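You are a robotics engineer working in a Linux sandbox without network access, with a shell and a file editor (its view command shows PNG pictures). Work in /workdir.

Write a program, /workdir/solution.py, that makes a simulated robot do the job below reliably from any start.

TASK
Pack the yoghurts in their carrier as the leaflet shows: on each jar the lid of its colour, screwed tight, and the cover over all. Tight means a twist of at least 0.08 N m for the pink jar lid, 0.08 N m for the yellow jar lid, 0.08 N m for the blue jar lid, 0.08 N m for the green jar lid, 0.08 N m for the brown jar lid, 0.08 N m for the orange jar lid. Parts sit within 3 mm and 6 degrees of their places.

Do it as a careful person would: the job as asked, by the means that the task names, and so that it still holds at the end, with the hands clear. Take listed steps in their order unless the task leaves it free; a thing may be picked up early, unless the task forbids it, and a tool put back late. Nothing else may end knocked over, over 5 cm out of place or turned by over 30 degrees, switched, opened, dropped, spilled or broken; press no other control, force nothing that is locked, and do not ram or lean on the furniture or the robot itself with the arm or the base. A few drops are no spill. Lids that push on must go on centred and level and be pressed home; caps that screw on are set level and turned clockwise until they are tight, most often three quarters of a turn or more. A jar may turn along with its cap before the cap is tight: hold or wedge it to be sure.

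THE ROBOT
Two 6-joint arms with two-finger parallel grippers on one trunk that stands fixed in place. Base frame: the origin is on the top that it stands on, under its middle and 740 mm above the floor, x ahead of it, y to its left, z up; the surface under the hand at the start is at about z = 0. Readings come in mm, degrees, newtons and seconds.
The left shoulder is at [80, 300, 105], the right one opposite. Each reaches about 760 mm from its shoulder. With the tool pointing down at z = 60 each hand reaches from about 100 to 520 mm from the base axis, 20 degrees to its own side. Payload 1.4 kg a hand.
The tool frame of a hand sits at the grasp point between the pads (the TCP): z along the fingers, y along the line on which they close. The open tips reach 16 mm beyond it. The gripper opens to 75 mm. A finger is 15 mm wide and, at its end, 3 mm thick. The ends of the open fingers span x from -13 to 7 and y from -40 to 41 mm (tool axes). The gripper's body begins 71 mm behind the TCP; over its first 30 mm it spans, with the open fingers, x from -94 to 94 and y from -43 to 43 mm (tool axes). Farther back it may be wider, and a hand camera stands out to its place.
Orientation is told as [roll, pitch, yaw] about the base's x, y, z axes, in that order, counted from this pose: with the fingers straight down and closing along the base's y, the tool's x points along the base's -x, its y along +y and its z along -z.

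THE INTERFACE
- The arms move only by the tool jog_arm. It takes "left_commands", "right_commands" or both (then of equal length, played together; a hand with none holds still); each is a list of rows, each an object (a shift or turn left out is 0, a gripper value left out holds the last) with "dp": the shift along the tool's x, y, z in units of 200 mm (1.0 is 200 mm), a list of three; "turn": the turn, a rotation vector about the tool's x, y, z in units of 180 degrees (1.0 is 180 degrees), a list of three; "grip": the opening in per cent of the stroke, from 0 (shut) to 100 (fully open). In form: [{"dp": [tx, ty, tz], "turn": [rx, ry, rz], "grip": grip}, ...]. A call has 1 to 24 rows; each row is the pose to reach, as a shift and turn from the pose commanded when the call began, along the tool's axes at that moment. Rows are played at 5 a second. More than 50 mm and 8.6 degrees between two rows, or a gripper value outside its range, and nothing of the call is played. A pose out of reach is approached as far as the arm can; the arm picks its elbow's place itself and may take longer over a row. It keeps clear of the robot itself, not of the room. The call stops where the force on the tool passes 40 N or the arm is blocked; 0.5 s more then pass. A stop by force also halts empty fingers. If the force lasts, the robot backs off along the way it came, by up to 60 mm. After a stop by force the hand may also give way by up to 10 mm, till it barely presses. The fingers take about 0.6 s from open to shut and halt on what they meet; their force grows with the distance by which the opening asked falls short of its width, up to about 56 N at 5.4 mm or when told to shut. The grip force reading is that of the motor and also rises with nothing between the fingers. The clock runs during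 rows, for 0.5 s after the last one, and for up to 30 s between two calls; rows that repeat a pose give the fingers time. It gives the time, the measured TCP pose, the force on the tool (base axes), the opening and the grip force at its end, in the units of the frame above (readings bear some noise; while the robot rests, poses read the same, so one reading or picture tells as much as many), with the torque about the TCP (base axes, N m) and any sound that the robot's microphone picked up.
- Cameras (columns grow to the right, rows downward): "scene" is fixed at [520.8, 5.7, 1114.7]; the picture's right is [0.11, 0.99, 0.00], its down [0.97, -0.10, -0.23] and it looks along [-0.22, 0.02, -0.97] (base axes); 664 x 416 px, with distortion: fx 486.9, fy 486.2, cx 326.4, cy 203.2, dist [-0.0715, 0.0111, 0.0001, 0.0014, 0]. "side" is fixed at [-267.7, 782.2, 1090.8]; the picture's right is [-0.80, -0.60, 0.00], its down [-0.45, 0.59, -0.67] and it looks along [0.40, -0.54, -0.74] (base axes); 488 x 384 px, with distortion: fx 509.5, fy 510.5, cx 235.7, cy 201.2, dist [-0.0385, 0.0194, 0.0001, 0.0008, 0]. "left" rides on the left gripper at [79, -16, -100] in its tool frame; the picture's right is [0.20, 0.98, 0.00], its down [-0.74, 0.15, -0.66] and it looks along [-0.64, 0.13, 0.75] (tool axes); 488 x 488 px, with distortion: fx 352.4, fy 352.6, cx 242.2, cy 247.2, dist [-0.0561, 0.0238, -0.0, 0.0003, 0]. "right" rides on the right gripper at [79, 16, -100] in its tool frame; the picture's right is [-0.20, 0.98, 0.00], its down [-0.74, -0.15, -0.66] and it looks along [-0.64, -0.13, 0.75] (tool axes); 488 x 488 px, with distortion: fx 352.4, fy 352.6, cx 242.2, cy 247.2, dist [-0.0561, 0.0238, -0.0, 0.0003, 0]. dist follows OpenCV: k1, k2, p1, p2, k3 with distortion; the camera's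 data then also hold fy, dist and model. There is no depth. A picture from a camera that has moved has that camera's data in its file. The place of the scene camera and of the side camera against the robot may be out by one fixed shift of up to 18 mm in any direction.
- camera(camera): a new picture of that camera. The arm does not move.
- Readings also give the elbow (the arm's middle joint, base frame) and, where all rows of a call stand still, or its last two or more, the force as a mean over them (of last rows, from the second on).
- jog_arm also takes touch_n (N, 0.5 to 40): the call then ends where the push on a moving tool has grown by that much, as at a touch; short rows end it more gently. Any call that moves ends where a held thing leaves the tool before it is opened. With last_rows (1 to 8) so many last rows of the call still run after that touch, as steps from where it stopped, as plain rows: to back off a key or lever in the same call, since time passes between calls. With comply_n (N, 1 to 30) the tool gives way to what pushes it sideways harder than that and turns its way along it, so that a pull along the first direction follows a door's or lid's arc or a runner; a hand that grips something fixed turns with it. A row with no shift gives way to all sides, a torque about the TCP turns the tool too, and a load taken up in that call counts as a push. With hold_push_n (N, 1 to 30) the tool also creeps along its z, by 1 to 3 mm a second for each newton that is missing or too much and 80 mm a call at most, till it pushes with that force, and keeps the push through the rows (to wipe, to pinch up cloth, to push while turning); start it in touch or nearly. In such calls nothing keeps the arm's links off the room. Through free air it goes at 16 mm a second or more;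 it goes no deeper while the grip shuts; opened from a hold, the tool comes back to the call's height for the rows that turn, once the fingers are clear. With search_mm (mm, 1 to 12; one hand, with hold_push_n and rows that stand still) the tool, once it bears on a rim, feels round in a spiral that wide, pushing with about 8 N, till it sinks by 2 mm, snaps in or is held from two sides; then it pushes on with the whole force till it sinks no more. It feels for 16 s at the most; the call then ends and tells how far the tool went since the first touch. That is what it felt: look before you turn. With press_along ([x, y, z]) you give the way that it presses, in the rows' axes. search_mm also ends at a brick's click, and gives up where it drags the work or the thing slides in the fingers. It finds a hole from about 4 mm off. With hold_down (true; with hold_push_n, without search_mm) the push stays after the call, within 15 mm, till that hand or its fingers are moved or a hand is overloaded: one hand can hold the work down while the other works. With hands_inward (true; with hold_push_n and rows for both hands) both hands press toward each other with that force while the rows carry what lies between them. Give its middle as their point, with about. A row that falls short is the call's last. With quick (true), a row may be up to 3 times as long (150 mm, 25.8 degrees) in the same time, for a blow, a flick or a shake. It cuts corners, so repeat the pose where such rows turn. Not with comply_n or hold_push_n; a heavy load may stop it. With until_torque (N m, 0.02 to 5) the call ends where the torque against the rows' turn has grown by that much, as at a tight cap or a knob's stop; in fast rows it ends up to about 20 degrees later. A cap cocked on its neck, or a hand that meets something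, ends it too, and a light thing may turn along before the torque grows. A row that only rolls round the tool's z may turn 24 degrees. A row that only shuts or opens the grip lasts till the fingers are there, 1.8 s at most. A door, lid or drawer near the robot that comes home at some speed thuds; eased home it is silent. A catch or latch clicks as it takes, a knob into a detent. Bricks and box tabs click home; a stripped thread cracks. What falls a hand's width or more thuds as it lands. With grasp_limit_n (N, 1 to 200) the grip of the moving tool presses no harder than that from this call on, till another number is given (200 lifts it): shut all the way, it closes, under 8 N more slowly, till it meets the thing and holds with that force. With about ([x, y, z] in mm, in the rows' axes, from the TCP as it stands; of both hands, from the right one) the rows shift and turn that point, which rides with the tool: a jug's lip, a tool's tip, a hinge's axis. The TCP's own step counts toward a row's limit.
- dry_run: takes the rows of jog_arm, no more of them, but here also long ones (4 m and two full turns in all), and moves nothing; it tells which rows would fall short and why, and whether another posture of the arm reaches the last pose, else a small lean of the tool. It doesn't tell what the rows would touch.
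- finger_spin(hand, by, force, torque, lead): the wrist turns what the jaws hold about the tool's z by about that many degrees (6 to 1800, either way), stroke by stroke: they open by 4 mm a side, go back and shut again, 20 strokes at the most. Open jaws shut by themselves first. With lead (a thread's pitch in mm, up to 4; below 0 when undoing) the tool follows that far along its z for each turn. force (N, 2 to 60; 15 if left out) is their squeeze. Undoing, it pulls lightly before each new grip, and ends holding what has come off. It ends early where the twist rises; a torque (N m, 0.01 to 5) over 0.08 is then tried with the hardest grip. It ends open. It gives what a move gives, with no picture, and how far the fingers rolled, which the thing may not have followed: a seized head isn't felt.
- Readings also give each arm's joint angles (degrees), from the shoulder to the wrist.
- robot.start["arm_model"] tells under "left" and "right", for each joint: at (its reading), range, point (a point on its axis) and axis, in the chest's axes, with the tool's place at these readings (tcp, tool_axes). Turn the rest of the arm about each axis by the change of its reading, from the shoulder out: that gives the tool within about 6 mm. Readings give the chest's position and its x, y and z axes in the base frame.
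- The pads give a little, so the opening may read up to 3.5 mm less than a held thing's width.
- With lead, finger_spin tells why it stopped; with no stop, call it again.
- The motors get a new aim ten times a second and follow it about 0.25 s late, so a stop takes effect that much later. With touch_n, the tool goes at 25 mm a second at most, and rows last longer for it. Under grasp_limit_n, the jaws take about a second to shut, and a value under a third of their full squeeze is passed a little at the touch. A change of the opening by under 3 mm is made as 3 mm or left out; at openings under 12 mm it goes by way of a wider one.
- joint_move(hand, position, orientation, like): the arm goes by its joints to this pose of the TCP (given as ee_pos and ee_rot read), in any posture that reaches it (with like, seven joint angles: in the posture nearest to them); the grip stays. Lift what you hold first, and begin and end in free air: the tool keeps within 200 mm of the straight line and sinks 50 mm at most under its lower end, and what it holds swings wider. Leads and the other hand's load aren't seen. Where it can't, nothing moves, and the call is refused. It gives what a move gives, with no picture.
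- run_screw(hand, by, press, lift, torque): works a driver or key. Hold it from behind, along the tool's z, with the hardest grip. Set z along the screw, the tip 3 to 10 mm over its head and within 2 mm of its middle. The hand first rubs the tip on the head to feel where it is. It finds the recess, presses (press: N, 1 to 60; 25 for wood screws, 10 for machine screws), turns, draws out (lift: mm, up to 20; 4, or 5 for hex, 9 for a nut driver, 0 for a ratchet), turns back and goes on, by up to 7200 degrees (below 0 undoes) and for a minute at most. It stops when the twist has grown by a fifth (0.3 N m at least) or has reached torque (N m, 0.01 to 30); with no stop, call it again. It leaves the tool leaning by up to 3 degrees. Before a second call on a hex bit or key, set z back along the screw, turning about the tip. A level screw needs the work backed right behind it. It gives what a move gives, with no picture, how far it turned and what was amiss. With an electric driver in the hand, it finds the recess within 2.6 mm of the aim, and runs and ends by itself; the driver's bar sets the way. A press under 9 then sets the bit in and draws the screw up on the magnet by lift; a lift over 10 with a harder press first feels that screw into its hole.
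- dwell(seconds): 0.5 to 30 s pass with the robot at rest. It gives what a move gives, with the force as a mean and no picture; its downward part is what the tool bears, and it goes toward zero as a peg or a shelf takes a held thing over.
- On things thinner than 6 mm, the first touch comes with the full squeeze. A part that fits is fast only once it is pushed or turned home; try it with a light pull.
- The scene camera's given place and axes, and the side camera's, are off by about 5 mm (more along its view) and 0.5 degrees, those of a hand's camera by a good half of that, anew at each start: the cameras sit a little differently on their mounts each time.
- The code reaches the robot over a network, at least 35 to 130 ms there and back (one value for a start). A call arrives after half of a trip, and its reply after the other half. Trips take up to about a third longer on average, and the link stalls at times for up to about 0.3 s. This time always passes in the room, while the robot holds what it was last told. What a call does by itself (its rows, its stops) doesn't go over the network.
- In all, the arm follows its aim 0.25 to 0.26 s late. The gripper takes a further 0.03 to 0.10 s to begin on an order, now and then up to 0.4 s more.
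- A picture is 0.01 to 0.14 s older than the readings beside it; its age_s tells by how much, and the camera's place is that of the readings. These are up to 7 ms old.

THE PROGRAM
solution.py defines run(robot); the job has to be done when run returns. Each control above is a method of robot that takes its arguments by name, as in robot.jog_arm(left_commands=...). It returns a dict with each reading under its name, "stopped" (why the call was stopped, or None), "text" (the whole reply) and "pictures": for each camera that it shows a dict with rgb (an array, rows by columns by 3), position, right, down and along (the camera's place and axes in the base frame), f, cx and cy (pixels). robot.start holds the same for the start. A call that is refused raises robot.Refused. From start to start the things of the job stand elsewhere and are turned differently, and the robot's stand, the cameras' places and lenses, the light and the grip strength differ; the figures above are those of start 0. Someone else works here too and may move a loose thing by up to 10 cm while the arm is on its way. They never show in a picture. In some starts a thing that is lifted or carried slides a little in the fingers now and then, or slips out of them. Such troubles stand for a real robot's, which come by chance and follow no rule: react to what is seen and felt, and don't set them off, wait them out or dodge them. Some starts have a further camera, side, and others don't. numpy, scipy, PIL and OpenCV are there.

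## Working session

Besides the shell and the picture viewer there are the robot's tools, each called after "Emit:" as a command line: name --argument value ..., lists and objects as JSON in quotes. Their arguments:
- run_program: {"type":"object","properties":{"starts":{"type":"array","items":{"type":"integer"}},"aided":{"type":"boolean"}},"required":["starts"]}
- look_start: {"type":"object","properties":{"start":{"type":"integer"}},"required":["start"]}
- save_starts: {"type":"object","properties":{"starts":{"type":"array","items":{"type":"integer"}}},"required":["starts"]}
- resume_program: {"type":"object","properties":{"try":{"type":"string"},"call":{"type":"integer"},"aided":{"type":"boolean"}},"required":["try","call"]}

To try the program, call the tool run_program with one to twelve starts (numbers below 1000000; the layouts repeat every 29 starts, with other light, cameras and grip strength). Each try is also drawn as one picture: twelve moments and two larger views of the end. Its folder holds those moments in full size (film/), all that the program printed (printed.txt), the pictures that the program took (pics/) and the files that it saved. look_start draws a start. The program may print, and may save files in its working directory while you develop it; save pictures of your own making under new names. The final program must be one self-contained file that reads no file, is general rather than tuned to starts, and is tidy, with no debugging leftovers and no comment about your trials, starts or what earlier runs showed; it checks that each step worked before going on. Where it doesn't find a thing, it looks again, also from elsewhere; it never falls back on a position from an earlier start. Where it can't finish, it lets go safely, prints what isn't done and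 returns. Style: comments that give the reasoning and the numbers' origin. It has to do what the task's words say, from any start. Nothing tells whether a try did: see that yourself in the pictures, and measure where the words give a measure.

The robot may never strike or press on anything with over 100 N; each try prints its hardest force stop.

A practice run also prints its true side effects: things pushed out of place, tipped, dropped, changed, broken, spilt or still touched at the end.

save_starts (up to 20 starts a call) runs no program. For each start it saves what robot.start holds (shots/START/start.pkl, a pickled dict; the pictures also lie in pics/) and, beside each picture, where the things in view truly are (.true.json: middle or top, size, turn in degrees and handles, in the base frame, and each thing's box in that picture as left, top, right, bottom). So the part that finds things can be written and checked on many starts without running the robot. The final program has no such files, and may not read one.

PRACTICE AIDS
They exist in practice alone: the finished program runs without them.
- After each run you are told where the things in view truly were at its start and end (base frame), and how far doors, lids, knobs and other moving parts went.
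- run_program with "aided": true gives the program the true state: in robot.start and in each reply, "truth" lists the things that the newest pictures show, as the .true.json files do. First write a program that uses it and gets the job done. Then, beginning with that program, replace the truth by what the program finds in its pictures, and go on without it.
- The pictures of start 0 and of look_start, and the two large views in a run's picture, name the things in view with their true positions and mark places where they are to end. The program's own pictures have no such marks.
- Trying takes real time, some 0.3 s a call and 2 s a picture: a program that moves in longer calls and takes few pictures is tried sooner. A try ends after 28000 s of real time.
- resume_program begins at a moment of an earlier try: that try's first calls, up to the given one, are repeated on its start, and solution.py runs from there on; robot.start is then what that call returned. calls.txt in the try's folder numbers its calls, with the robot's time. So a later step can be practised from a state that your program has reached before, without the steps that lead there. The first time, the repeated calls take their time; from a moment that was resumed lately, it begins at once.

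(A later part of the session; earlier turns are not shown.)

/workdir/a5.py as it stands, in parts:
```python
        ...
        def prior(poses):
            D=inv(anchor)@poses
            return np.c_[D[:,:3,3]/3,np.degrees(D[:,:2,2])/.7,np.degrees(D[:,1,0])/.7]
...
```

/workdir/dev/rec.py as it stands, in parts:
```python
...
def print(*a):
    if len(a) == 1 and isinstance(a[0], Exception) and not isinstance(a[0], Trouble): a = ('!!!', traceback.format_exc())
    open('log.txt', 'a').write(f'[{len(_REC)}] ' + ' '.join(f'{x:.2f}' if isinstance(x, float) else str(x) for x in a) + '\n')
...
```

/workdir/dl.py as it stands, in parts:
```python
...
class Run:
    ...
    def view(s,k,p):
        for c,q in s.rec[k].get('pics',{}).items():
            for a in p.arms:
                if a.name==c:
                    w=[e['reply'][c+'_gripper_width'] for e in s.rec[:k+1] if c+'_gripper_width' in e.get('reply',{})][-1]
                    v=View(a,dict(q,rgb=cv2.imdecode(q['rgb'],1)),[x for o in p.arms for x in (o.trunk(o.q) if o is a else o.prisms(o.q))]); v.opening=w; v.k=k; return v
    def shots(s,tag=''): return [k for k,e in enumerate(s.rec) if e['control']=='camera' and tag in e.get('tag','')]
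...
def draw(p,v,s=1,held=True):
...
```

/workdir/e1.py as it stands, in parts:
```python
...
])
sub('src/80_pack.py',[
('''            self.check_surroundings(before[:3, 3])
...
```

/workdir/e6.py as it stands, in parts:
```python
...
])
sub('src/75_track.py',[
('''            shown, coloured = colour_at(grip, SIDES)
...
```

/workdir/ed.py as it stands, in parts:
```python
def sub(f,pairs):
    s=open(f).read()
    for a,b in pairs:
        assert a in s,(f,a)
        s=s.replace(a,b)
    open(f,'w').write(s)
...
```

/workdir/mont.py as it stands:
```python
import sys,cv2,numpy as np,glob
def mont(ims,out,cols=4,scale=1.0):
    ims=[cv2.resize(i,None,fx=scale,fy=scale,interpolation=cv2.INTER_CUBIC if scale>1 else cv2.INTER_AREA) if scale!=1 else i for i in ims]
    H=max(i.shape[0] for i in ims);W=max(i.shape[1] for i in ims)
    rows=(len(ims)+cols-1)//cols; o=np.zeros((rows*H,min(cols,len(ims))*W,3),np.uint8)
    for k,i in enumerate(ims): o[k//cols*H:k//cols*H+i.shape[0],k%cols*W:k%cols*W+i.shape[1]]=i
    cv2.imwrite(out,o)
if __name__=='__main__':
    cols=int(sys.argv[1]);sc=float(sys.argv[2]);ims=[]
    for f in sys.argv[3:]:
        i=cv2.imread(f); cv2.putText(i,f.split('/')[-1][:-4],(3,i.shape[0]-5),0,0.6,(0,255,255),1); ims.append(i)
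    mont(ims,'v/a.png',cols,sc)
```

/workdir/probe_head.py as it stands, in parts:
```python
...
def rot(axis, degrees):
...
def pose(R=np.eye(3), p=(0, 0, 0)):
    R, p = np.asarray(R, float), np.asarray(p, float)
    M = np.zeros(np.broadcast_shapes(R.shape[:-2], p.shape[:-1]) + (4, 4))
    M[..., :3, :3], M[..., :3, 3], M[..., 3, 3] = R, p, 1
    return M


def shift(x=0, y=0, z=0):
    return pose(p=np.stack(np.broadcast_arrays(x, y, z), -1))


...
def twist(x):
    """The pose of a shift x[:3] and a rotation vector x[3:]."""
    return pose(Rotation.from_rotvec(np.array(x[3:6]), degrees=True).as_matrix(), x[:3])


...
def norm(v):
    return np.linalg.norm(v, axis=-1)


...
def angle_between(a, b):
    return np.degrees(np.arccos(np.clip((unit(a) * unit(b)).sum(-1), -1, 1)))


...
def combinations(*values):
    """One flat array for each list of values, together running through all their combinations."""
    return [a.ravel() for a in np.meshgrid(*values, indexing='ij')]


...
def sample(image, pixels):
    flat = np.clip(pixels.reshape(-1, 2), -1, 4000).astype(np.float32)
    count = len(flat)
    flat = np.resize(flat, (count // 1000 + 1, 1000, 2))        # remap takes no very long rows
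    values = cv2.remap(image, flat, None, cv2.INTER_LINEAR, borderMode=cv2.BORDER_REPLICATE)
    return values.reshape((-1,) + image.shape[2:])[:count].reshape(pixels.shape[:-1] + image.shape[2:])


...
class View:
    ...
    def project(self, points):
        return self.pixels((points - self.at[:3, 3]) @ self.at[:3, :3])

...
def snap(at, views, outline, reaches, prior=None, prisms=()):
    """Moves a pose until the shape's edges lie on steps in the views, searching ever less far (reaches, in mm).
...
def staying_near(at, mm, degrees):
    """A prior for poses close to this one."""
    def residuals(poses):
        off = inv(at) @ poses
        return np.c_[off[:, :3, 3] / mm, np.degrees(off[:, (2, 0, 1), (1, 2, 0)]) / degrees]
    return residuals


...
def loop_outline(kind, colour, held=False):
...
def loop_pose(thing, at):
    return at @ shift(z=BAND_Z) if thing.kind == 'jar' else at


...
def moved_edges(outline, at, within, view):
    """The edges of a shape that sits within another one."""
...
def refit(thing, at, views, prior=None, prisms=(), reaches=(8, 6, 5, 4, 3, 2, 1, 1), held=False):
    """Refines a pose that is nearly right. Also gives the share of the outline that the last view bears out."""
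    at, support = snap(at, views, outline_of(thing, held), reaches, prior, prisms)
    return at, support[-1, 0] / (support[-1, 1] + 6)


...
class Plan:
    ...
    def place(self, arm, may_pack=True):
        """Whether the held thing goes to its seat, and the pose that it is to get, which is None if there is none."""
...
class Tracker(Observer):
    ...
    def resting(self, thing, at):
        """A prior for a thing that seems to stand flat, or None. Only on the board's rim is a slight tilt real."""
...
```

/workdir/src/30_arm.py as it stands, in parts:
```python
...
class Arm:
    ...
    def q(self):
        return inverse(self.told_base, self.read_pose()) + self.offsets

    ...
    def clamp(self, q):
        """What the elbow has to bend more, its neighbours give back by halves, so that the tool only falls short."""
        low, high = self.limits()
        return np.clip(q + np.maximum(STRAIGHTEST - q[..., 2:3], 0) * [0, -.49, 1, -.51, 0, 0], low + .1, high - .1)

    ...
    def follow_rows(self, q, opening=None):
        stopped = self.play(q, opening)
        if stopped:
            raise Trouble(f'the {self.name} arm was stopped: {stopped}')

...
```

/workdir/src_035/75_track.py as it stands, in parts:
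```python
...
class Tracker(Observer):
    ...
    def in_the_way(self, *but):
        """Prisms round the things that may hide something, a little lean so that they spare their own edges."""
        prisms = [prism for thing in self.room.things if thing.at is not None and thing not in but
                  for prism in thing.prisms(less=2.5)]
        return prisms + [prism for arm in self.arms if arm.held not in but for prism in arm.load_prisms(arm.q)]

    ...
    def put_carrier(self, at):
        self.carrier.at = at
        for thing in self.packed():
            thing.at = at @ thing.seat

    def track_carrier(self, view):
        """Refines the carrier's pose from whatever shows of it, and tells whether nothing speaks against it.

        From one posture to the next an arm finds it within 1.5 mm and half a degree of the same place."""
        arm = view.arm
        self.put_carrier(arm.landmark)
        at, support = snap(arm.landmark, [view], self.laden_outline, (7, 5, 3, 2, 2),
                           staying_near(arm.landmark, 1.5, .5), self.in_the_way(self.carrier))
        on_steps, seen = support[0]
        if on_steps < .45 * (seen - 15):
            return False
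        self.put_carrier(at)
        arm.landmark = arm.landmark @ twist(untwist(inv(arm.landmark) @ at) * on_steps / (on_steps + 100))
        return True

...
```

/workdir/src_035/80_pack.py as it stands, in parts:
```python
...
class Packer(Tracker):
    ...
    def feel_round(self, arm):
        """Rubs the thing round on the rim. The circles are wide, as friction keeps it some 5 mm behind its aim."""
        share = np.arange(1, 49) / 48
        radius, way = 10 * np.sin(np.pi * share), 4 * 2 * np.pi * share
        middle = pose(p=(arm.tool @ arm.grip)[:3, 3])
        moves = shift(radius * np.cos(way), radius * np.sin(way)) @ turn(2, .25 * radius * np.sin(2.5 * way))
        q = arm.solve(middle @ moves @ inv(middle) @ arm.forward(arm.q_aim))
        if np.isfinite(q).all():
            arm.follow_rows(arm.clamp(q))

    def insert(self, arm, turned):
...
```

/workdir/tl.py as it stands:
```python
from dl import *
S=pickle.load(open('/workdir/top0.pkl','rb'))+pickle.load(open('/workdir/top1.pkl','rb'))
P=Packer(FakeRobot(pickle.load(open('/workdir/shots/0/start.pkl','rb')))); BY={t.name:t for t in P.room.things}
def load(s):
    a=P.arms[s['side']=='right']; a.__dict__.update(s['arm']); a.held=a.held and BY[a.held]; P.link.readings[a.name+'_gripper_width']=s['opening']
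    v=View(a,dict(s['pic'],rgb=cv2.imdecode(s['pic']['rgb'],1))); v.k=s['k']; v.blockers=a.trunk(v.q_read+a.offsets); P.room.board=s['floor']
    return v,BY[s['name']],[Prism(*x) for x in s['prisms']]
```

```bash
cd /workdir && cat src/30_arm.py; cat x41.py
```

```text
# ---------------------------------------------------------------- driving an arm

PARKED = np.array([0., -55., 118., 75., 0., 0.])                # folded back over the arm's own base
STRAIGHTEST = FOREARM_BEND + 16                                 # a straighter elbow could tip over


class Trouble(Exception):
    """A step did not go as planned."""


def rocking(degrees):
    """Offsets from the aim for all joints. Each lasts two rows, as the motors follow a quarter second late."""
    return np.outer(np.repeat(degrees, 2), [.7, 1, 1, 1, 1, 1])


class Link:
    """The robot and its latest readings."""

    def __init__(self, robot):
        self.robot, self.readings = robot, dict(robot.start)

    def call(self, control, **arguments):
        try:
            reply = getattr(self.robot, control)(**arguments)
        except self.robot.Refused as refusal:
            raise Trouble(f'{control} was refused: {refusal}')
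        self.readings.update(reply)
        return reply


class Arm:
    """One arm. Its true joint angles q are the read ones plus offsets, and its true base lies a little off the told
    one. Both are found by looking at the carrier."""

    def __init__(self, link, name):
        self.link, self.name, self.side = link, name, 1 if name == 'left' else -1
        self.base = self.told_base = np.array([60., 300. * self.side, 105.])
        self.offsets = np.zeros(6)
        self.mount = np.zeros(6)                # how the camera truly sits, against its told place in the tool frame
        self.white = np.zeros(3)                # the log of the colour in which that camera shows white
        self.aim = self.read_pose()             # the pose commanded last; rows count from it
        self.aim_known = False
        self.first_q = self.q
        self.landmark = None                    # the carrier's pose as this arm's camera has been finding it
        self.held, self.grip = None, None       # the thing in the hand, and its pose in the tool frame

    def reading(self, key):
        return self.link.readings[f'{self.name}_{key}']

    def read_pose(self):
        return pose(Rotation.from_euler('xyz', self.reading('ee_rot'), degrees=True).as_matrix() @ DOWN,
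                    self.reading('ee_pos'))

    @property
    def q(self):
        return inverse(self.told_base, self.read_pose()) + self.offsets

    @property
    def tool(self):
        return self.forward(self.q)

    @property
    def width(self):
        return self.reading('gripper_width')

    def forward(self, q):
        return forward(self.base, q)

    def solve(self, M):
        return inverse(self.base, M)

    def limits(self):
        """The ranges, less two degrees, as both the readings and the true angles have to keep to them."""
        low, high = JOINT_MIN + np.maximum(self.offsets, 0) + 2, JOINT_MAX + np.minimum(self.offsets, 0) - 2
        low[2] = STRAIGHTEST
        return low, high

    def clamp(self, q):
        """What the elbow has to bend more, its neighbours give back by halves, so that the tool only falls short."""
        low, high = self.limits()
        return np.clip(q + np.maximum(STRAIGHTEST - q[..., 2:3], 0) * [0, -.49, 1, -.51, 0, 0], low + .1, high - .1)

    def slack(self, q):
        """Degrees left to the nearest end of a range; negative where there is no solution."""
        low, high = self.limits()
        return np.nan_to_num(np.minimum(q - low, high - q).min(-1), nan=-1)

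    def pedestal(self):
        x, y, _ = self.base
        return [Prism(shift(x, y, 82), (48, 48, 82), 48), block((x - 46, y - 110, 0), (x + 46, y + 110, 20))]

    def load(self):
        """Balls round what the hand holds, in the tool frame."""
        return place_balls(self.grip, BALLS[self.held.kind]) if self.held else None

    @property
    def parked(self):
        return abs(self.q - PARKED).max() < 6

    @property
    def holds_squarely(self):
        """The pads give, so that a held thing reads up to 3.5 mm narrower than it is."""
        half = COVER_BAR.half if self.has_cover else SHAPES[self.held.kind][0].half
        return -4.5 < self.width - 2 * half[np.argmax(abs(self.held.side_held(self.grip)))] < 2.5

    @property
    def has_cover(self):
        return self.held is not None and self.held.kind == 'cover'

    def idle_postures(self):
        """Where the arm is while the other one works. With the cover it stays to be looked at, and then sinks."""
        if not self.has_cover:
            return [PARKED]
        return [q for q in self.solve(shift(z=[0, -40, -80]) @ self.tool) if np.isfinite(q).all()]

    def trunk(self, q):
        _, shoulder, elbow, wrist, _, _ = skeleton(self.base, q)
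        return self.pedestal() + [rod(shoulder, elbow, 45), rod(elbow, wrist, 45)]

    def prisms(self, q, berth=0):
        tool, _, _, _, hub, ahead = skeleton(self.base, q)
        hand = [rod(hub, hub + 75 * ahead, 38), Prism(tool @ shift(5, 0, -145), (105, 60, 85), 30),
                Prism(tool @ shift(-22, 0, -22), (34, self.width / 2 + 20, 40), 10)]
        return self.trunk(q) + [Prism(part.at, part.half + berth, part.radius + berth) for part in hand]

    def load_prisms(self, q):
        return self.held.prisms(self.forward(q) @ self.grip) if self.held else []

    def commands(self, q, opening):
        steps = [untwist(step) for step in inv(self.aim) @ forward(self.told_base, q - self.offsets)]
        grip = {} if opening is None else {'grip': 100 * opening / FULL_OPENING}
        return {f'{self.name}_commands': [{'dp': (step[:3] / 200).tolist(), 'turn': (step[3:] / 180).tolist(), **grip}
                                          for step in steps]}

    def would_go(self, poses, opening):
        """The robot keeps a margin round itself that only it knows exactly. The rows that lead up to the poses,
        by way of a straighter elbow, don't count."""
        q = self.solve(poses)
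        lead = np.linspace(self.q_aim, self.clamp(q[0] - [0, 0, 20, 0, 0, 0]), 10)
        text = self.link.call('dry_run', **self.commands(np.r_[lead, q], opening))['text']
        short = re.search(r'fall short: row [\d, ]*?(\d+) \(', text)
        return not short or int(short[1]) <= len(lead)

    def play(self, q, opening=None, **options):
        """Plays rows given as true joint angles, and tells why they were stopped, if they were."""
        for part in np.array_split(q, -(-len(q) // 24)):
            reply = self.link.call('jog_arm', **self.commands(part, opening), **options)
            self.aim = forward(self.told_base, part[-1] - self.offsets)
            stopped = reply['stopped'] or ('a row fell short' if 'out of reach' in reply['text'] else None)
            if stopped:
                self.aim, self.aim_known = self.read_pose(), False
                return stopped
        return None

    @property
    def q_aim(self):
        return inverse(self.told_base, self.aim) + self.offsets

    def rows_along(self, corners, step):
        """Rows along a path in joint space, within a row's limits, starting and ending gently. The straighter the
        elbow, the slower it has to move, or the hand strays from its readings by centimetres."""
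        fine = np.concatenate([np.linspace(a, b, 40) for a, b in zip(corners[:-1], corners[1:])])
        tools = self.forward(fine)
        moves = inv(tools[:-1]) @ tools[1:]
        turns = np.degrees(np.arccos(np.clip((np.trace(moves, axis1=1, axis2=2) - 2) / 2, -1, 1)))
        stretch = 1 / np.sin(np.radians(np.clip(fine[:, 2] - FOREARM_BEND, 12, 90)))
        lengths = np.max([norm(moves[:, :3, 3]) / step, turns / 7.5, abs(np.diff(stretch)) / .12], 0)
        gone = np.r_[0, np.cumsum(lengths + 1e-9)]
        count = int(np.ceil(gone[-1]))
        shares = np.cumsum([.5] + [1] * (count - 1) + [.5])
        return np.stack([np.interp(shares / shares[-1] * gone[-1], gone, joint) for joint in fine.T], 1)

    def follow_rows(self, q, opening=None):
        stopped = self.play(q, opening)
        if stopped:
            raise Trouble(f'the {self.name} arm was stopped: {stopped}')

    def follow(self, corners, step=40., opening=None):
        self.follow_rows(self.rows_along([self.q_aim, *corners], step), opening)

    def straight(self, M, step=15.):
        """Moves the aim along a straight line to a pose."""
        start = self.forward(self.q_aim)
        way = untwist(inv(start) @ M)
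        q = self.solve(np.array([start @ twist(way * t) for t in np.linspace(0, 1, 7)[1:]]))
        if np.isnan(q).any():
            raise Trouble(f'a straight move is out of the {self.name} arm\'s reach')
        self.follow(self.clamp(q), step)

    def nudge(self, x=0, y=0, z=0, step=15.):
        self.straight(shift(x, y, z) @ self.forward(self.q_aim), step)

    def aim_for(self, M):
        """The joint angles to aim at for the tool to get to a pose, given how far the soft arm is off its aim."""
        q = self.solve(M)
        if np.isnan(q).any():
            raise Trouble(f'a pose is out of the {self.name} arm\'s reach')
        return self.clamp(q + self.q_aim - self.q)

    def miss(self, M):
        return norm(self.tool[:3, 3] - M[:3, 3])

    def steer(self, M, tolerance=2.):
        """Takes the tool straight to a pose. Friction leaves it up to 6 mm off its aim, so twice that off the pose
        where a joint turns round. If it stays that far off, it has met something."""
        for most in 14, 9, 9:
            self.straight(self.forward(self.aim_for(M)))
            if self.miss(M) > most:
                raise Trouble(f'the {self.name} hand met something on its way')
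            if self.miss(M) < tolerance:
                return

    def settle(self, M):
        """Takes the tool to a pose close by within a millimetre. The joints stick within half a degree of their
        aim, so they are rocked by a little more than that, and then ever less."""
        if self.miss(M) > 9 or norm(untwist(inv(self.tool) @ M)[3:]) > 4:
            self.steer(M, 9)
        for _ in range(3):
            self.follow_rows(self.aim_for(M) + rocking([.85, -.72, .6, -.5, .4, -.3, 0]))
            if self.miss(M) < 1:
                return

    def glide(self, poses):
        """Takes the settled tool slowly through poses close by. Rocked as much as they stick, the joints don't lag."""
        corners = np.array([self.q_aim] + [self.aim_for(M) for M in poses])
        times = np.linspace(0, 22, len(corners))
        rows = np.stack([np.interp(np.arange(1, 25), times, joint) for joint in corners.T], 1)
        self.follow_rows(rows + rocking([*np.resize([.55, -.55], 11), 0]))

    def set_opening(self, opening, **options):
        stopped = self.link.call('jog_arm', **{f'{self.name}_commands': [{'grip': 100 * opening / FULL_OPENING}] * 2},
                                 **options)['stopped']
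        if stopped:
            self.aim, self.aim_known = self.read_pose(), False

    def find_aim(self):
        """Rows count from the commanded pose, which no reading tells after a stop. In free air a move by the
        joints, which takes an absolute pose, makes it known again."""
        if not self.aim_known:
            here = self.read_pose()
            angles = Rotation.from_matrix(here[:3, :3] @ DOWN).as_euler('xyz', degrees=True)
            try:
                self.link.call('joint_move', hand=self.name, position=here[:3, 3].tolist(), orientation=angles.tolist())
            except Trouble:
                return
            self.aim, self.aim_known = here, True
from dl import *
def rel(p,at):
    T,C=p.truth['carrier cover'],p.truth['yoghurt carrier']
    y=C['yaw']+180*round((heading(p.carrier.at)-C['yaw'])/180)
    return ((inv(p.carrier.at)@at)[:3,3]-(np.array(T['centre'])-C['centre'])@rot(2,y)).round(1)
for d in sorted(glob.glob('/workdir/runs/'+sys.argv[1])):
    r=Run(d)
    for k in r.shots('watch_cover'):
        p=r.at(k); v=p.view; a=v.arm; h=[x for x in p.arms if x.held]
        if not h or 'carrier cover' not in p.truth or 'yoghurt carrier' not in p.truth: continue
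        h=h[0]; guess=h.tool@h.grip
        if guess[2,3]<p.seat(p.cover)[2,3]+40: continue
        lm=a.landmark; pr=p.in_the_way(p.carrier); p.put_carrier(lm)
        at,sup=snap(lm,[v],p.laden_outline,(7,5,3,2,2),staying_near(lm,1.5,.5),p.in_the_way(p.carrier))
        p.track_carrier(v); c=p.track_cover(v,guess,h.tool)
        s=f'{d[-4:]} {k} sup {sup[0].round()} err {None if c is None else rel(p,c)}'
        p.put_carrier(lm); pr=p.in_the_way(p.carrier); fits=[]
        for x,y in zip(*combinations((0,-7,7),(0,-7,7))):
            st=lm@shift(x,y); b,su=snap(st,[v],p.laden_outline,(5,3,2,2),staying_near(st,3,.5),pr); fits.append((3*su[0,0]-su[0,1],su[0],b))
        _,su,b=max(fits,key=lambda f:f[0]); p.put_carrier(b)
        print(s,'| multi',su.round(),None if c is None else rel(p,c),(b-lm)[:3,3].round(1),flush=True)
```

```bash
cd /workdir && grep -n "def outline_of" -B1 -A16 src/*.py; grep -n "def mouth_outline" -A22 src/*.py; grep -n "def doubt" -B1 -A8 src/*.py; grep -n "28" src/60_plan.py; (time python3 x41.py '035_start4[56]*') 2>&1 | tail -40
```

```text
src/50_pots.py-270-
src/50_pots.py:271:def outline_of(thing, held=False):
src/50_pots.py-272-    """The outline of a lid, a jar or the cover, in the thing's own frame."""
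src/50_pots.py-273-    if thing.kind == 'cover':
src/50_pots.py-274-        return cover_outline
src/50_pots.py-275-
src/50_pots.py-276-    def outline(at, view):
src/50_pots.py-277-        parts = moved_edges(loop_outline(thing.kind, thing.colour, held), at, loop_pose(thing, pose()), view)
src/50_pots.py-278-        loose_jar = thing.kind == 'jar' and thing.seat is None and not held
src/50_pots.py-279-        steep = angle_between(view.at[:3, 3] - at[:3, 3], at[:3, 2]) < 24
src/50_pots.py-280-        return parts + (mouth_outline(at, view) if loose_jar and steep else [])
src/50_pots.py-281-
src/50_pots.py-282-    return outline
src/50_pots.py-283-
src/50_pots.py-284-
src/50_pots.py-285-def moved_edges(outline, at, within, view):
src/50_pots.py-286-    """The edges of a shape that sits within another one."""
src/50_pots.py-287-    parts = outline(at @ within, view)
src/50_pots.py:92:def mouth_outline(at, view):
src/50_pots.py-93-    """From over its mouth a jar shows little of its band's outside. But the band's dark inside stands out between
src/50_pots.py-94-    the yoghurt's shoulder and the table, and the yoghurt's top makes a disc, which the mouth cuts off at the front."""
src/50_pots.py-95-    top = BAND.ring + (BAND_Z + BAND.half_height) * UP
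src/50_pots.py-96-    far = facing(at, view, top, BAND.normals) < 0
src/50_pots.py-97-    disc = NECK.ring + np.outer(np.where(facing(at, view, NECK.ring, NECK.normals) > 0, JAR_HALF[2], 26.7), UP)
src/50_pots.py-98-    yoghurt = view.likeness(view.project(carry(at, NECK.ring / 2 + 27 * UP)))
src/50_pots.py-99-    return [Edges(SHOULDER.ring + 17 * UP, np.cross(SHOULDER.normals, UP), -SHOULDER.normals, view.lightness, .15, .6),
src/50_pots.py-100-            Edges(top[far], np.cross(BAND.normals[far], UP), BAND.normals[far], view.lightness, .12, .6),
src/50_pots.py-101-            Edges(disc, np.cross(NECK.normals, UP), -NECK.normals, yoghurt, .05, .4, sharp=True)]
src/50_pots.py-102-
src/50_pots.py-103-
src/50_pots.py-104-def colour_round(places, view, colour):
src/50_pots.py-105-    """The area (mm2) of this colour that shows within 42 mm of each place, and the share of that disc in sight."""
src/50_pots.py-106-    way = unit(places - view.at[:3, 3])
src/50_pots.py-107-    across = unit(np.cross(way, view.at[:3, 0]))
src/50_pots.py-108-    disc = 42 * sunflower(160)[:, :2] @ np.stack([across, np.cross(way, across)], 1)
src/50_pots.py-109-    pixels = view.project(places[:, None] + disc)
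src/50_pots.py-110-    free = sample(view.free, pixels)
src/50_pots.py-111-    return np.pi * 42 ** 2 * (free * sample(view.colour(colour), pixels)).mean(1), free.mean(1)
src/50_pots.py-112-
src/50_pots.py-113-
src/50_pots.py-114-def patches(view, colour):
src/20_room.py-133-
src/20_room.py:134:    def doubt(self):
src/20_room.py-135-        """Marks it for a fresh look and try. If two such looks found it where it was, it is just hard to see."""
src/20_room.py-136-        if self.doubts < 2:
src/20_room.py-137-            self.doubted, self.doubts, self.tried = True, self.doubts + 1, []
src/20_room.py-138-
src/20_room.py-139-    def prisms(self, at=None, less=0.):
src/20_room.py-140-        at = self.at if at is None else at
src/20_room.py-141-        return [Prism(at @ part.at, part.half - less, max(part.radius - less, 0)) for part in SHAPES[self.kind]]
src/20_room.py-142-
113:    within 28 degrees of a jar's axis can't tell how it sits in the fingers. A lid must be turned by a sixth at least
121:        costs += 3 * (angle_between(carry(grasps, told_eye(arm.side)[None, :3, 3]), UP) < 28)
t452 688 sup [135. 172.] err [ 0.9  2.5 -3.2] | multi [138. 170.] [ 1.9  3.5 -4.4] [-3.6 -0.6  0.5]
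t452 693 sup [ 88. 138.] err [-1.3  2.7 -2. ] | multi [ 95. 127.] [ 2.2  4.8 -4.6] [-3.6 -2.   1.9]
t452 697 sup [ 94. 138.] err [-1.9  2.2 -1.6] | multi [ 98. 128.] [ 1.7  4.5 -4.5] [-3.5 -2.   2.2]
t457 750 sup [ 65. 136.] err [-2.6  3.8 -0.7] | multi [ 71. 142.] [ 1.3  1.8 -3.6] [ 0.2 -7.3  1.6]
t457 755 sup [28. 89.] err [-8.  -3.  -4.9] | multi [ 66. 105.] [ 0.1 -1.3 -1.9] [ 1.1 -7.8 -2.9]
t457 762 sup [ 7. 38.] err [-4.1 -0.7 -1.3] | multi [27. 45.] [ 1.4  1.7 -3.1] [ 1.9 -5.9  1.8]
t457 772 sup [75. 87.] err [ 0.2 -1.2 -1.4] | multi [73. 85.] [ 0.  -1.7 -1.8] [-0.2  0.7  0.9]
t457 777 sup [71. 81.] err [ 0.4 -0.8 -0.9] | multi [69. 82.] [ 0.2 -1.7 -1.8] [-0.8  0.3  1.4]
t458 683 sup [103. 168.] err [ 1.   0.3 -1.4] | multi [100. 168.] [ 1.2  0.  -1.1] [-0.2  0.9  0.1]
t458 687 sup [ 73. 126.] err [ 1.3  0.6 -1.8] | multi [ 75. 126.] [ 1.5 -0.  -1.2] [-0.6  1.3 -0.9]
t462 813 sup [25. 73.] err [7.7 3.9 3.4] | multi [15. 18.] [ 0.4 -1.3  3. ] [6.2 6.5 0.1]
t462 820 sup [ 39. 122.] err [2.6 1.4 5.5] | multi [ 68. 112.] [ 1.3 -2.1 -0. ] [0.9 3.6 5.5]
t462 827 sup [ 4. 36.] err [-1.1 12.4  5.8] | multi [12. 23.] [-2.6  4.2  3.9] [-0.3  8.3  1.8]
t462 832 sup [ 6. 40.] err [-1.2 12.   5.5] | multi [ 2. 12.] [-8.3  5.6  5.7] [ 5.7  7.6 -0.5]
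t462 845 sup [ 24. 130.] err [0.1 7.5 5.2] | multi [19. 28.] [-1.3  0.3  4.6] [0.1 7.3 0.5]
t462 850 sup [12. 71.] err [0.4 7.1 5.9] | multi [15. 18.] [-0.8  0.1  5.7] [-0.   7.1  0.1]
t462 863 sup [ 35. 126.] err [ 1.9  4.9 -1.5] | multi [28. 68.] [ 1.5 -0.4 -1.1] [-0.5  5.4 -0.4]
t462 868 sup [57. 90.] err [ 1.3  0.6 -3.9] | multi [36. 51.] [ 1.7 -1.  -1.7] [-0.5  5.4 -0.5]
t462 872 sup [ 63. 102.] err [ 0.2  0.8 -3.4] | multi [ 65. 100.] [ 0.4  0.1 -2.6] [0.1 3.1 0.2]
t462 876 sup [62. 95.] err [ 0.4  0.4 -3.7] | multi [62. 93.] [ 0.6 -0.1 -3.1] [-0.1  2.2 -0.3]

real	1m48.584s
user	1m48.449s
sys	0m0.354s
```

```bash
cd /workdir && cat > e9.py <<'EOF'
from ed import *
sub('src/80_pack.py', [("""        if np.isfinite(q).all():
            arm.follow_rows(arm.clamp(q))
""", """        within_reach = np.isfinite(q).all(1)
        if within_reach.any():
            arm.follow_rows(arm.clamp(q[within_reach]))
""")])
sub('src/50_pots.py', [("at[:3, 2]) < 24\n", "at[:3, 2]) < 28\n")])
sub('src/75_track.py', [('''        From one posture to the next an arm finds it within 1.5 mm and half a degree of the same place."""
        arm = view.arm
        self.put_carrier(arm.landmark)
        at, support = snap(arm.landmark, [view], self.laden_outline, (7, 5, 3, 2, 2),
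                           staying_near(arm.landmark, 1.5, .5), self.in_the_way(self.carrier))
        on_steps, seen = support[0]
        if on_steps < .45 * (seen - 15):
            return False
''', '''        From one posture to the next an arm mostly finds it within 1.5 mm and half a degree of the same place. The
        far-flung postures that look under the cover can be 7 mm out, but such a fit has to be well supported."""
        arm = view.arm
        self.put_carrier(arm.landmark)
        prisms = self.in_the_way(self.carrier)

        def fit(start, reaches, play):
            at, support = snap(start, [view], self.laden_outline, reaches, staying_near(start, play, .5), prisms)
            return at, *support[0]

        at, on_steps, seen = fit(arm.landmark, (7, 5, 3, 2, 2), 1.5)
        if on_steps < .45 * (seen - 15):
            if not any(other.has_cover for other in self.arms):
                return False
            fits = [fit(start, (5, 3, 2, 2), 3) for start in arm.landmark @ shift(*combinations(*[(0, -7, 7)] * 2))]
            at, on_steps, seen = max(fits, key=lambda fit: 3 * fit[1] - fit[2])
            if on_steps < max(seen / 2, 25):
                return False
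''')])
EOF
cat ed.py; python3 e9.py; diff -r src src_035; python3 --version; awk 'length>120{print FILENAME": "FNR}' src/*.py; cat build.sh
```

```text
def sub(f,pairs):
    s=open(f).read()
    for a,b in pairs:
        assert a in s,(f,a)
        s=s.replace(a,b)
    open(f,'w').write(s)
def between(f,a,b,new):
    s=open(f).read(); i=s.index(a); j=s.index(b,i) if b else len(s); open(f,'w').write(s[:i]+new+s[j:])
diff -r src/30_arm.py src_035/30_arm.py
162,163c162
<         """Rows along a path in joint space, within a row's limits, starting and ending gently. The straighter the
<         elbow, the slower it has to move, or the hand strays from its readings by centimetres."""
---
>         """Rows along a path in joint space, within a row's limits, starting and ending gently."""
168,170c167
<         stretch = 1 / np.sin(np.radians(np.clip(fine[:, 2] - FOREARM_BEND, 12, 90)))
<         lengths = np.max([norm(moves[:, :3, 3]) / step, turns / 7.5, abs(np.diff(stretch)) / .12], 0)
<         gone = np.r_[0, np.cumsum(lengths + 1e-9)]
---
>         gone = np.r_[0, np.cumsum(np.maximum(norm(moves[:, :3, 3]) / step, turns / 7.5) + 1e-9)]
diff -r src/50_pots.py src_035/50_pots.py
279c279
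<         steep = angle_between(view.at[:3, 3] - at[:3, 3], at[:3, 2]) < 28
---
>         steep = angle_between(view.at[:3, 3] - at[:3, 3], at[:3, 2]) < 24
diff -r src/75_track.py src_035/75_track.py
61,62c61
<         From one posture to the next an arm mostly finds it within 1.5 mm and half a degree of the same place. The
<         far-flung postures that look under the cover can be 7 mm out, but such a fit has to be well supported."""
---
>         From one posture to the next an arm finds it within 1.5 mm and half a degree of the same place."""
65,71c64,66
<         prisms = self.in_the_way(self.carrier)
< 
<         def fit(start, reaches, play):
<             at, support = snap(start, [view], self.laden_outline, reaches, staying_near(start, play, .5), prisms)
<             return at, *support[0]
< 
<         at, on_steps, seen = fit(arm.landmark, (7, 5, 3, 2, 2), 1.5)
---
>         at, support = snap(arm.landmark, [view], self.laden_outline, (7, 5, 3, 2, 2),
>                            staying_near(arm.landmark, 1.5, .5), self.in_the_way(self.carrier))
>         on_steps, seen = support[0]
73,78c68
<             if not any(other.has_cover for other in self.arms):
<                 return False
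<             fits = [fit(start, (5, 3, 2, 2), 3) for start in arm.landmark @ shift(*combinations(*[(0, -7, 7)] * 2))]
<             at, on_steps, seen = max(fits, key=lambda fit: 3 * fit[1] - fit[2])
<             if on_steps < max(seen / 2, 25):
<                 return False
---
>             return False
diff -r src/80_pack.py src_035/80_pack.py
203,205c203,204
<         within_reach = np.isfinite(q).all(1)
<         if within_reach.any():
<             arm.follow_rows(arm.clamp(q[within_reach]))
---
>         if np.isfinite(q).all():
>             arm.follow_rows(arm.clamp(q))
Python 3.13.15
#!/bin/bash
# usage: build.sh            -> the plain program;  build.sh dev/a.py dev/b.py -> with practice hooks appended
cd /workdir; cat src/*.py "$@" > solution.py; python3 -m py_compile solution.py && wc -l solution.py
```

```bash
cd /workdir && cat dl.py; cat x37.py; grep -n "not where it was" -B12 runs/035_start458/log.txt | cut -c1-220 | head -70
```

```text
"""offline loader"""
import glob,pickle,sys,time,os
for _f in sorted(glob.glob(os.environ.get('SRC','/workdir/src')+'/*.py')): exec(compile(open(_f).read(),_f,'exec'))
from mont import mont
np.set_printoptions(precision=2,suppress=True,linewidth=220)
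class FakeRobot:
    Refused=Exception
    def __init__(s,start): s.start=start
def load_rec(f):
    out=[]
    with open(f,'rb') as h:
        while True:
            try: e=pickle.load(h)
            except EOFError: return out
            out+=e if isinstance(e,list) else [e]
class Run:
    def __init__(s,d):
        s.dir=d if '/' in d else glob.glob('/workdir/runs/'+d)[0]; s.rec=load_rec(s.dir+'/rec.pkl')
    def at(s,k):
        """packer as it stood when call k was made (readings after it); .view if it was a picture"""
        p=Packer(FakeRobot(s.rec[0]['reply'])); p.truth={}
        for e in s.rec[:k+1]:
            if 'reply' in e:
                p.link.readings.update(e['reply'])
                for t in e['reply'].get('truth') or []: p.truth[t['name']]=t
        st=s.rec[k]['state']; p.by={t.name:t for t in p.room.things}
        for a in p.arms:
            a.__dict__.update(st['arms'][a.name]); a.held=a.held and p.by[a.held]
        for n,v in st['things'].items(): t=p.by[n]; t.at,t.seat,t.doubted,t.doubts=v
        p.room.board,w,p.room.leaflets=st["room"]; p.room.right_edge=w[1,3]+14 if np.ndim(w) else w
        p.view=s.view(k,p); return p
    def view(s,k,p):
        for c,q in s.rec[k].get('pics',{}).items():
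            for a in p.arms:
                if a.name==c:
                    w=[e['reply'][c+'_gripper_width'] for e in s.rec[:k+1] if c+'_gripper_width' in e.get('reply',{})][-1]
                    v=View(a,dict(q,rgb=cv2.imdecode(q['rgb'],1)),[x for o in p.arms for x in (o.trunk(o.q) if o is a else o.prisms(o.q))]); v.opening=w; v.k=k; return v
    def shots(s,tag=''): return [k for k,e in enumerate(s.rec) if e['control']=='camera' and tag in e.get('tag','')]
def bgr(v): return np.ascontiguousarray(v.rgb[...,::-1])
def dots(im,uv,c=(0,0,255),s=1,r=1):
    for p in np.reshape(uv,(-1,2)):
        if np.isfinite(p).all() and abs(p).max()<5000: cv2.circle(im,tuple(int(x) for x in np.round(((p+.5)*s-.5)*16)),int(16*r),c,-1,cv2.LINE_AA,4)
    return im
def big(im,s): return cv2.resize(im,None,fx=s,fy=s,interpolation=cv2.INTER_CUBIC)
def draw(p,v,s=1,held=True):
    im=big(bgr(v),s)
    for t in p.room.things:
        at=t.at
        for a in p.arms:
            if a.held is t and held: at=a.tool@a.grip
        if at is None: continue
        for e in (carrier_outline if t.kind=='carrier' else outline_of(t))(at,v):
            if len(e.points): dots(im,v.project(carry(at,e.points)),(0,0,255) if t.kind!='carrier' else (255,0,0),s,.8)
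    cv2.putText(im,str(v.k),(3,18),0,.6,(0,255,255),2); return im
from tl import *
import dl
SH,NK=Loop(22.6,6,0,False),Loop(17.5,17.5,0,False)
def mk(sh,nk,img,ws=(.6,.4),ls=(.15,.05),outer=0):
    def f(at,view):
        near=facing(at,view,nk.ring,nk.normals)>0
        like=view.likeness(view.project(carry(at,nk.ring*.5+27*UP)))
        L=view.lightness if img=='min' else view.cached('L',lambda:np.log(view.smooth.mean(2)+15))
        out=[Edges(sh.ring+17*UP,np.cross(sh.normals,UP),-sh.normals,L,ls[0],ws[0])]
        out.append(Edges(nk.ring+np.outer(np.where(near,37.5,26.7),UP),np.cross(nk.normals,UP),-nk.normals,like,ls[1],ws[1],sharp=True))
        if outer:
            far=facing(at,view,BAND.ring+15.6*UP,BAND.normals)<0
            out.append(Edges(BAND.ring[far]+15.6*UP,np.cross(BAND.normals[far],UP),BAND.normals[far],L,.12,outer))
        return out
    return f
V={'none':lambda at,view:[], 'like mean':mk(SH,NK,'mean',(.7,.5)),'like min':mk(SH,NK,'min',(.7,.5)),'all mean':mk(SH,NK,'mean',outer=.6),'all min':mk(SH,NK,'min',outer=.6)}
res={k:[] for k in V}; rnd=np.random.default_rng(0)
for i,s in enumerate(S):
    if s['held'] or s['ang']>28: continue
    v,t,pr=load(s); t.seat=None
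    if sample(v.free,v.project(s['at'][None,:3,3]))[0]<.9 or not s['tag'].endswith('take'): continue
    jig=[np.zeros(6)]+[np.r_[4*rot(2,w)[:2,0],0,0,0,rnd.normal(0,2)] for w in(0,120,240)]
    for k,f in V.items():
        dl.mouth_outline=f; prior=P.resting(t,s['at']) or staying_near(s['at'],4,2)
        pz=lambda poses:np.c_[prior(poses),(poses[:,2,3]-s['at'][2,3])/2]
        fits=[refit(t,s['at']@twist(j),[v],pz,pr) for j in jig]; P3=np.array([a[:3,3] for a,_ in fits])
        a=shift(30,10)@s['at']; res[k].append((s['ang'],min(x for _,x in fits),np.median([x for _,x in fits]),norm(P3-np.median(P3,0)).max(),abs(P3[:,2]-s['at'][2,3]).max(),refit(t,a,[v],staying_near(a,4,2),pr)[1],norm(np.median(P3,0)-s['at'][:3,3])))
for k,r in res.items():
    r=np.array(r)
    for m in(r[:,0]<24,r[:,0]>=24): print(f'{k:10}',m.sum(),'min share>.45',(r[m,1]>.45).sum(),'share',np.percentile(r[m,2],[0,10,50]),'spread',np.percentile(r[m,3],[50,90,100]),'dz',np.percentile(r[m,4],[50,90,100]),'false',r[m,5].max().round(2),'off',np.percentile(r[m,6],[50,90,100]))
10-   brown jar [243. 212.  50.] tilt 1 err [-3.  1. -0.] truetilt 0
11-   orange jar [534.   9.  37.] tilt 53 err [-5.  2. -4.] truetilt 52
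12-   pink lid [ 328. -293.   22.] tilt 1 err [-6. -2.  2.] truetilt 0
13-   yellow lid [ 159. -113.   23.] tilt 0 err [-5.  1.  3.] truetilt 0
14-   blue lid [131. -37.  19.] tilt 17 err [-4.  1.  4.] truetilt 18
15-   green lid [ 397. -274.   19.] tilt 0 err [-6. -3. -1.] truetilt 0
16-   brown lid [ 496. -115.   14.] tilt 28 err [-2. -2. -4.] truetilt 27
17-   orange lid [104.  66.  12.] tilt 0 err [-4.  1.  4.] truetilt 0
18-[120] pack ==== pink jar real 837 cpu 124 mem 368
19-[126] locate -> 2 views blue jar [103. 151.  40.] tilt 1 err [-4.  0.  2.] truetilt 0
20-[130] locate -> 1 views pink jar [185. 353.  51.] tilt 1 err [-3.  1.  1.] truetilt 0
21-[131] take left pitch 0 h 16 askew 0
22:[133] the pink jar is not where it was
23-[137] locate -> 2 views pink jar [185. 353.  51.] tilt 1 err [-3.  1.  1.] truetilt 0
24-[140] locate -> 1 views pink jar [184. 352.  51.] tilt 1 err [-4. -0.  1.] truetilt 0
25-[141] take left pitch 0 h 16 askew 0
26:[146] the pink jar is not where it was
--
144-[540] sink -> at [1.2 2.  3.8] tilt 0.8 yaw -29.6 F [-1.0, 0.1, 1.4]
145-[541]    stroke 17 turned 123.07 before 0.00  h 2.56 [0.13, -0.08, 0.06] w 47.50
146-[546]    stroke 24 turned 175.86 before 123.07  h 0.61 [-0.02, -0.02, 0.06] w 47.50
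147-[551]    stroke 24 turned 157.26 before 298.93 stopped in row 23  h -0.56 [-0.02, 0.03, -0.06] w 47.60
148-[552]    stroke 3 turned 9.04 before 456.19  h -0.94 [-0.1, 0.03, 0.31] w 48.00
149-[553]    stroke 3 turned 9.69 before 465.22  h -0.94 [-0.05, -0.02, 0.22] w 47.50
150-[554]    stroke 2 turned -4.33 before 474.91  h -0.53 [0.0, 0.08, -0.04] w 47.50
151-[555]    stroke 2 turned 0.10 before 474.91  h -0.42 [-0.01, -0.02, -0.03] w 47.50
152-[557] pack -> True true off seat [ 0. -1.  0.] yaw -17 tilt 0
153-[557] pack ==== brown lid real 2032 cpu 198 mem 368
154-[560] locate -> 1 views brown lid [ 496. -114.   14.] tilt 28 err [-3. -1. -4.] truetilt 26
155-[560] take right pitch -40 h 11 askew 0
156:[564] the brown lid is not where it was
157-[569] locate -> 2 views brown lid [ 496. -113.   14.] tilt 28 err [-3. -0. -4.] truetilt 26
158-[573] locate -> 2 views brown lid [ 496. -113.   16.] tilt 28 err [-3. -0. -2.] truetilt 26
159-[573] take right pitch -40 h 11 askew 0
160:[577] the brown lid is not where it was
```

```bash
cd /workdir && cat > x42.py <<'EOF'
from dl import *
ims=[]
for d,ks in (('035_start458',range(128,147)),('035_start462',range(154,174)),('035_start458',range(560,578))):
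    r=Run(d)
    for k in r.shots('take'):
        if k not in ks or not r.rec[k]['tag'].endswith('take'): continue
        p=r.at(k); v=p.view; t=p.by['brown lid' if k>500 else 'pink jar']
        if t.at is None: continue
        at,share=refit(t,t.at,[v],p.resting(t,t.at),p.in_the_way(t))
        print(d,k,r.rec[k]['tag'],'angle',angle_between(v.at[:3,3]-t.at[:3,3],t.at[:3,2]).round(1),'share',round(share,2),'moved',(at-t.at)[:3,3].round(1))
        ims.append(draw(p,v))
cv2.imwrite('m264.png',np.vstack([np.hstack((ims+[ims[0]*0]*4)[i:i+4]) for i in range(0,len(ims),4)]))
EOF
python3 x42.py; echo; SRC=/workdir/src_035 python3 x42.py
```

```text
035_start458 132 /pack/fetch/take angle 25.5 share 0.66 moved [ 0.1 -1.2  0.1]
035_start458 142 /pack/fetch/take angle 26.7 share 0.68 moved [ 0.4 -0.   0.1]
035_start458 145 /pack/fetch/take angle 29.4 share 0.29 moved [ 2.   2.2 -1.9]
035_start462 156 /pack/fetch/take angle 25.1 share 0.74 moved [2.2 0.8 0.1]
035_start462 158 /pack/fetch/take angle 28.3 share 0.26 moved [ 4.9 -2.1 -2.3]
035_start462 169 /pack/fetch/take angle 26.0 share 0.7 moved [ 2.   0.3 -0.1]
035_start462 171 /pack/fetch/take angle 28.4 share 0.36 moved [ 2.7 -0.4 -0. ]
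035_start458 561 /pack/fetch/take angle 64.5 share 0.62 moved [ 0.1  0.7 -0.3]
035_start458 563 /pack/fetch/take angle 67.7 share 0.37 moved [-2. -1.  4.]
035_start458 574 /pack/fetch/take angle 64.1 share 0.58 moved [ 0.9 -0.5 -3.2]
035_start458 576 /pack/fetch/take angle 68.2 share 0.33 moved [-0.2 -1.3 -0.1]

035_start458 132 /pack/fetch/take angle 25.5 share 0.37 moved [ 2.1  1.9 -1.4]
035_start458 142 /pack/fetch/take angle 26.7 share 0.4 moved [-0.3  4.3 -1.6]
035_start458 145 /pack/fetch/take angle 29.4 share 0.27 moved [-0.5  4.8 -1.3]
035_start462 156 /pack/fetch/take angle 25.1 share 0.38 moved [ 4.   1.3 -0.4]
035_start462 158 /pack/fetch/take angle 28.3 share 0.59 moved [ 4.4 -2.4 -1.4]
035_start462 169 /pack/fetch/take angle 26.0 share 0.46 moved [ 1.4  4.6 -1.4]
035_start462 171 /pack/fetch/take angle 28.4 share 0.49 moved [-0.   1.5 -1.2]
035_start458 561 /pack/fetch/take angle 64.5 share 0.62 moved [ 0.1  0.7 -0.3]
035_start458 563 /pack/fetch/take angle 67.7 share 0.37 moved [-2. -1.  4.]
035_start458 574 /pack/fetch/take angle 64.1 share 0.58 moved [ 0.9 -0.5 -3.2]
035_start458 576 /pack/fetch/take angle 68.2 share 0.33 moved [-0.2 -1.3 -0.1]
```

```bash
cd /workdir && cat tl.py; cat > x43.py <<'EOF'
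from tl import *
import dl
M=dl.mouth_outline
def mk(th):
    def outline_of(thing, held=False):
        def outline(at, view):
            parts = moved_edges(loop_outline(thing.kind, thing.colour, held), at, loop_pose(thing, pose()), view)
            return parts + (M(at, view) if th else [])
        return outline
    return outline_of
res={k:[] for k in (0,1)}; rnd=np.random.default_rng(0)
for i,s in enumerate(S):
    if s['held'] or not 24<s['ang']<42: continue
    v,t,pr=load(s); t.seat=None
    if sample(v.free,v.project(s['at'][None,:3,3]))[0]<.9 or not s['tag'].endswith('take'): continue
    jig=[np.zeros(6)]+[np.r_[4*rot(2,w)[:2,0],0,0,0,rnd.normal(0,2)] for w in(0,120,240)]
    for k in res:
        dl.outline_of=mk(k); prior=P.resting(t,s['at']) or staying_near(s['at'],4,2)
        pz=lambda poses:np.c_[prior(poses),(poses[:,2,3]-s['at'][2,3])/2]
        fits=[refit(t,s['at']@twist(j),[v],pz,pr) for j in jig]; P3=np.array([a[:3,3] for a,_ in fits])
        a=shift(30,10)@s['at']; res[k].append((s['ang'],min(x for _,x in fits),np.median([x for _,x in fits]),norm(P3-np.median(P3,0)).max(),abs(P3[:,2]-s['at'][2,3]).max(),refit(t,a,[v],staying_near(a,4,2),pr)[1],norm(np.median(P3,0)-s['at'][:3,3])))
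for lo,hi in (24,28),(28,31),(31,34),(34,38),(38,42):
  for k,r in res.items():
    r=np.array(r); m=(r[:,0]>=lo)&(r[:,0]<hi)
    if m.any(): print(lo,hi,k,m.sum(),'min share>.45',(r[m,1]>.45).sum(),'share',np.percentile(r[m,2],[0,10,50]),'spread',np.percentile(r[m,3],[50,90,100]),'dz',np.percentile(r[m,4],[50,90,100]),'false',r[m,5].max().round(2),'off',np.percentile(r[m,6],[50,90,100]))
EOF
time python3 x43.py
```

```text
from dl import *
S=pickle.load(open('/workdir/top0.pkl','rb'))+pickle.load(open('/workdir/top1.pkl','rb'))
P=Packer(FakeRobot(pickle.load(open('/workdir/shots/0/start.pkl','rb')))); BY={t.name:t for t in P.room.things}
def load(s):
    a=P.arms[s['side']=='right']; a.__dict__.update(s['arm']); a.held=a.held and BY[a.held]; P.link.readings[a.name+'_gripper_width']=s['opening']
    v=View(a,dict(s['pic'],rgb=cv2.imdecode(s['pic']['rgb'],1))); v.k=s['k']; v.blockers=a.trunk(v.q_read+a.offsets); P.room.board=s['floor']
    return v,BY[s['name']],[Prism(*x) for x in s['prisms']]
24 28 0 62 min share>.45 37 share [0.17 0.38 0.58] spread [0.76 4.19 5.81] dz [0.33 0.63 2.43] false 0.25 off [2.34 3.98 9.88]
24 28 1 62 min share>.45 53 share [0.34 0.43 0.68] spread [0.02 0.17 3.95] dz [0.4  1.18 2.5 ] false 0.18 off [1.17 3.29 6.91]
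28 31 0 24 min share>.45 12 share [0.34 0.38 0.67] spread [0.94 4.15 5.03] dz [0.55 1.18 1.76] false 0.42 off [1.13 3.29 4.69]
28 31 1 24 min share>.45 19 share [0.35 0.48 0.63] spread [0.02 0.52 4.01] dz [0.35 1.16 1.47] false 0.2 off [1.1  2.41 3.7 ]
31 34 0 5 min share>.45 5 share [0.68 0.69 0.72] spread [0.02 0.11 0.17] dz [0.37 1.05 1.11] false 0.44 off [1.44 3.39 4.06]
31 34 1 5 min share>.45 5 share [0.53 0.55 0.6 ] spread [0.05 0.1  0.11] dz [0.36 1.4  1.68] false 0.24 off [2.12 3.42 4.08]
34 38 0 2 min share>.45 2 share [0.75 0.75 0.77] spread [0.01 0.02 0.02] dz [0.27 0.44 0.48] false 0.09 off [2.45 4.02 4.41]
34 38 1 2 min share>.45 2 share [0.62 0.63 0.64] spread [0.02 0.03 0.03] dz [0.62 0.87 0.93] false 0.13 off [2.43 3.9  4.26]
38 42 0 35 min share>.45 33 share [0.49 0.65 0.76] spread [0.03 0.23 3.39] dz [0.29 0.6  1.15] false 0.18 off [1.37 3.49 4.61]
38 42 1 35 min share>.45 35 share [0.47 0.56 0.62] spread [0.02 0.05 0.1 ] dz [0.73 1.04 1.18] false 0.2 off [1.4  3.19 4.45]
real	2m38.386s
user	2m37.196s
sys	0m0.522s
```

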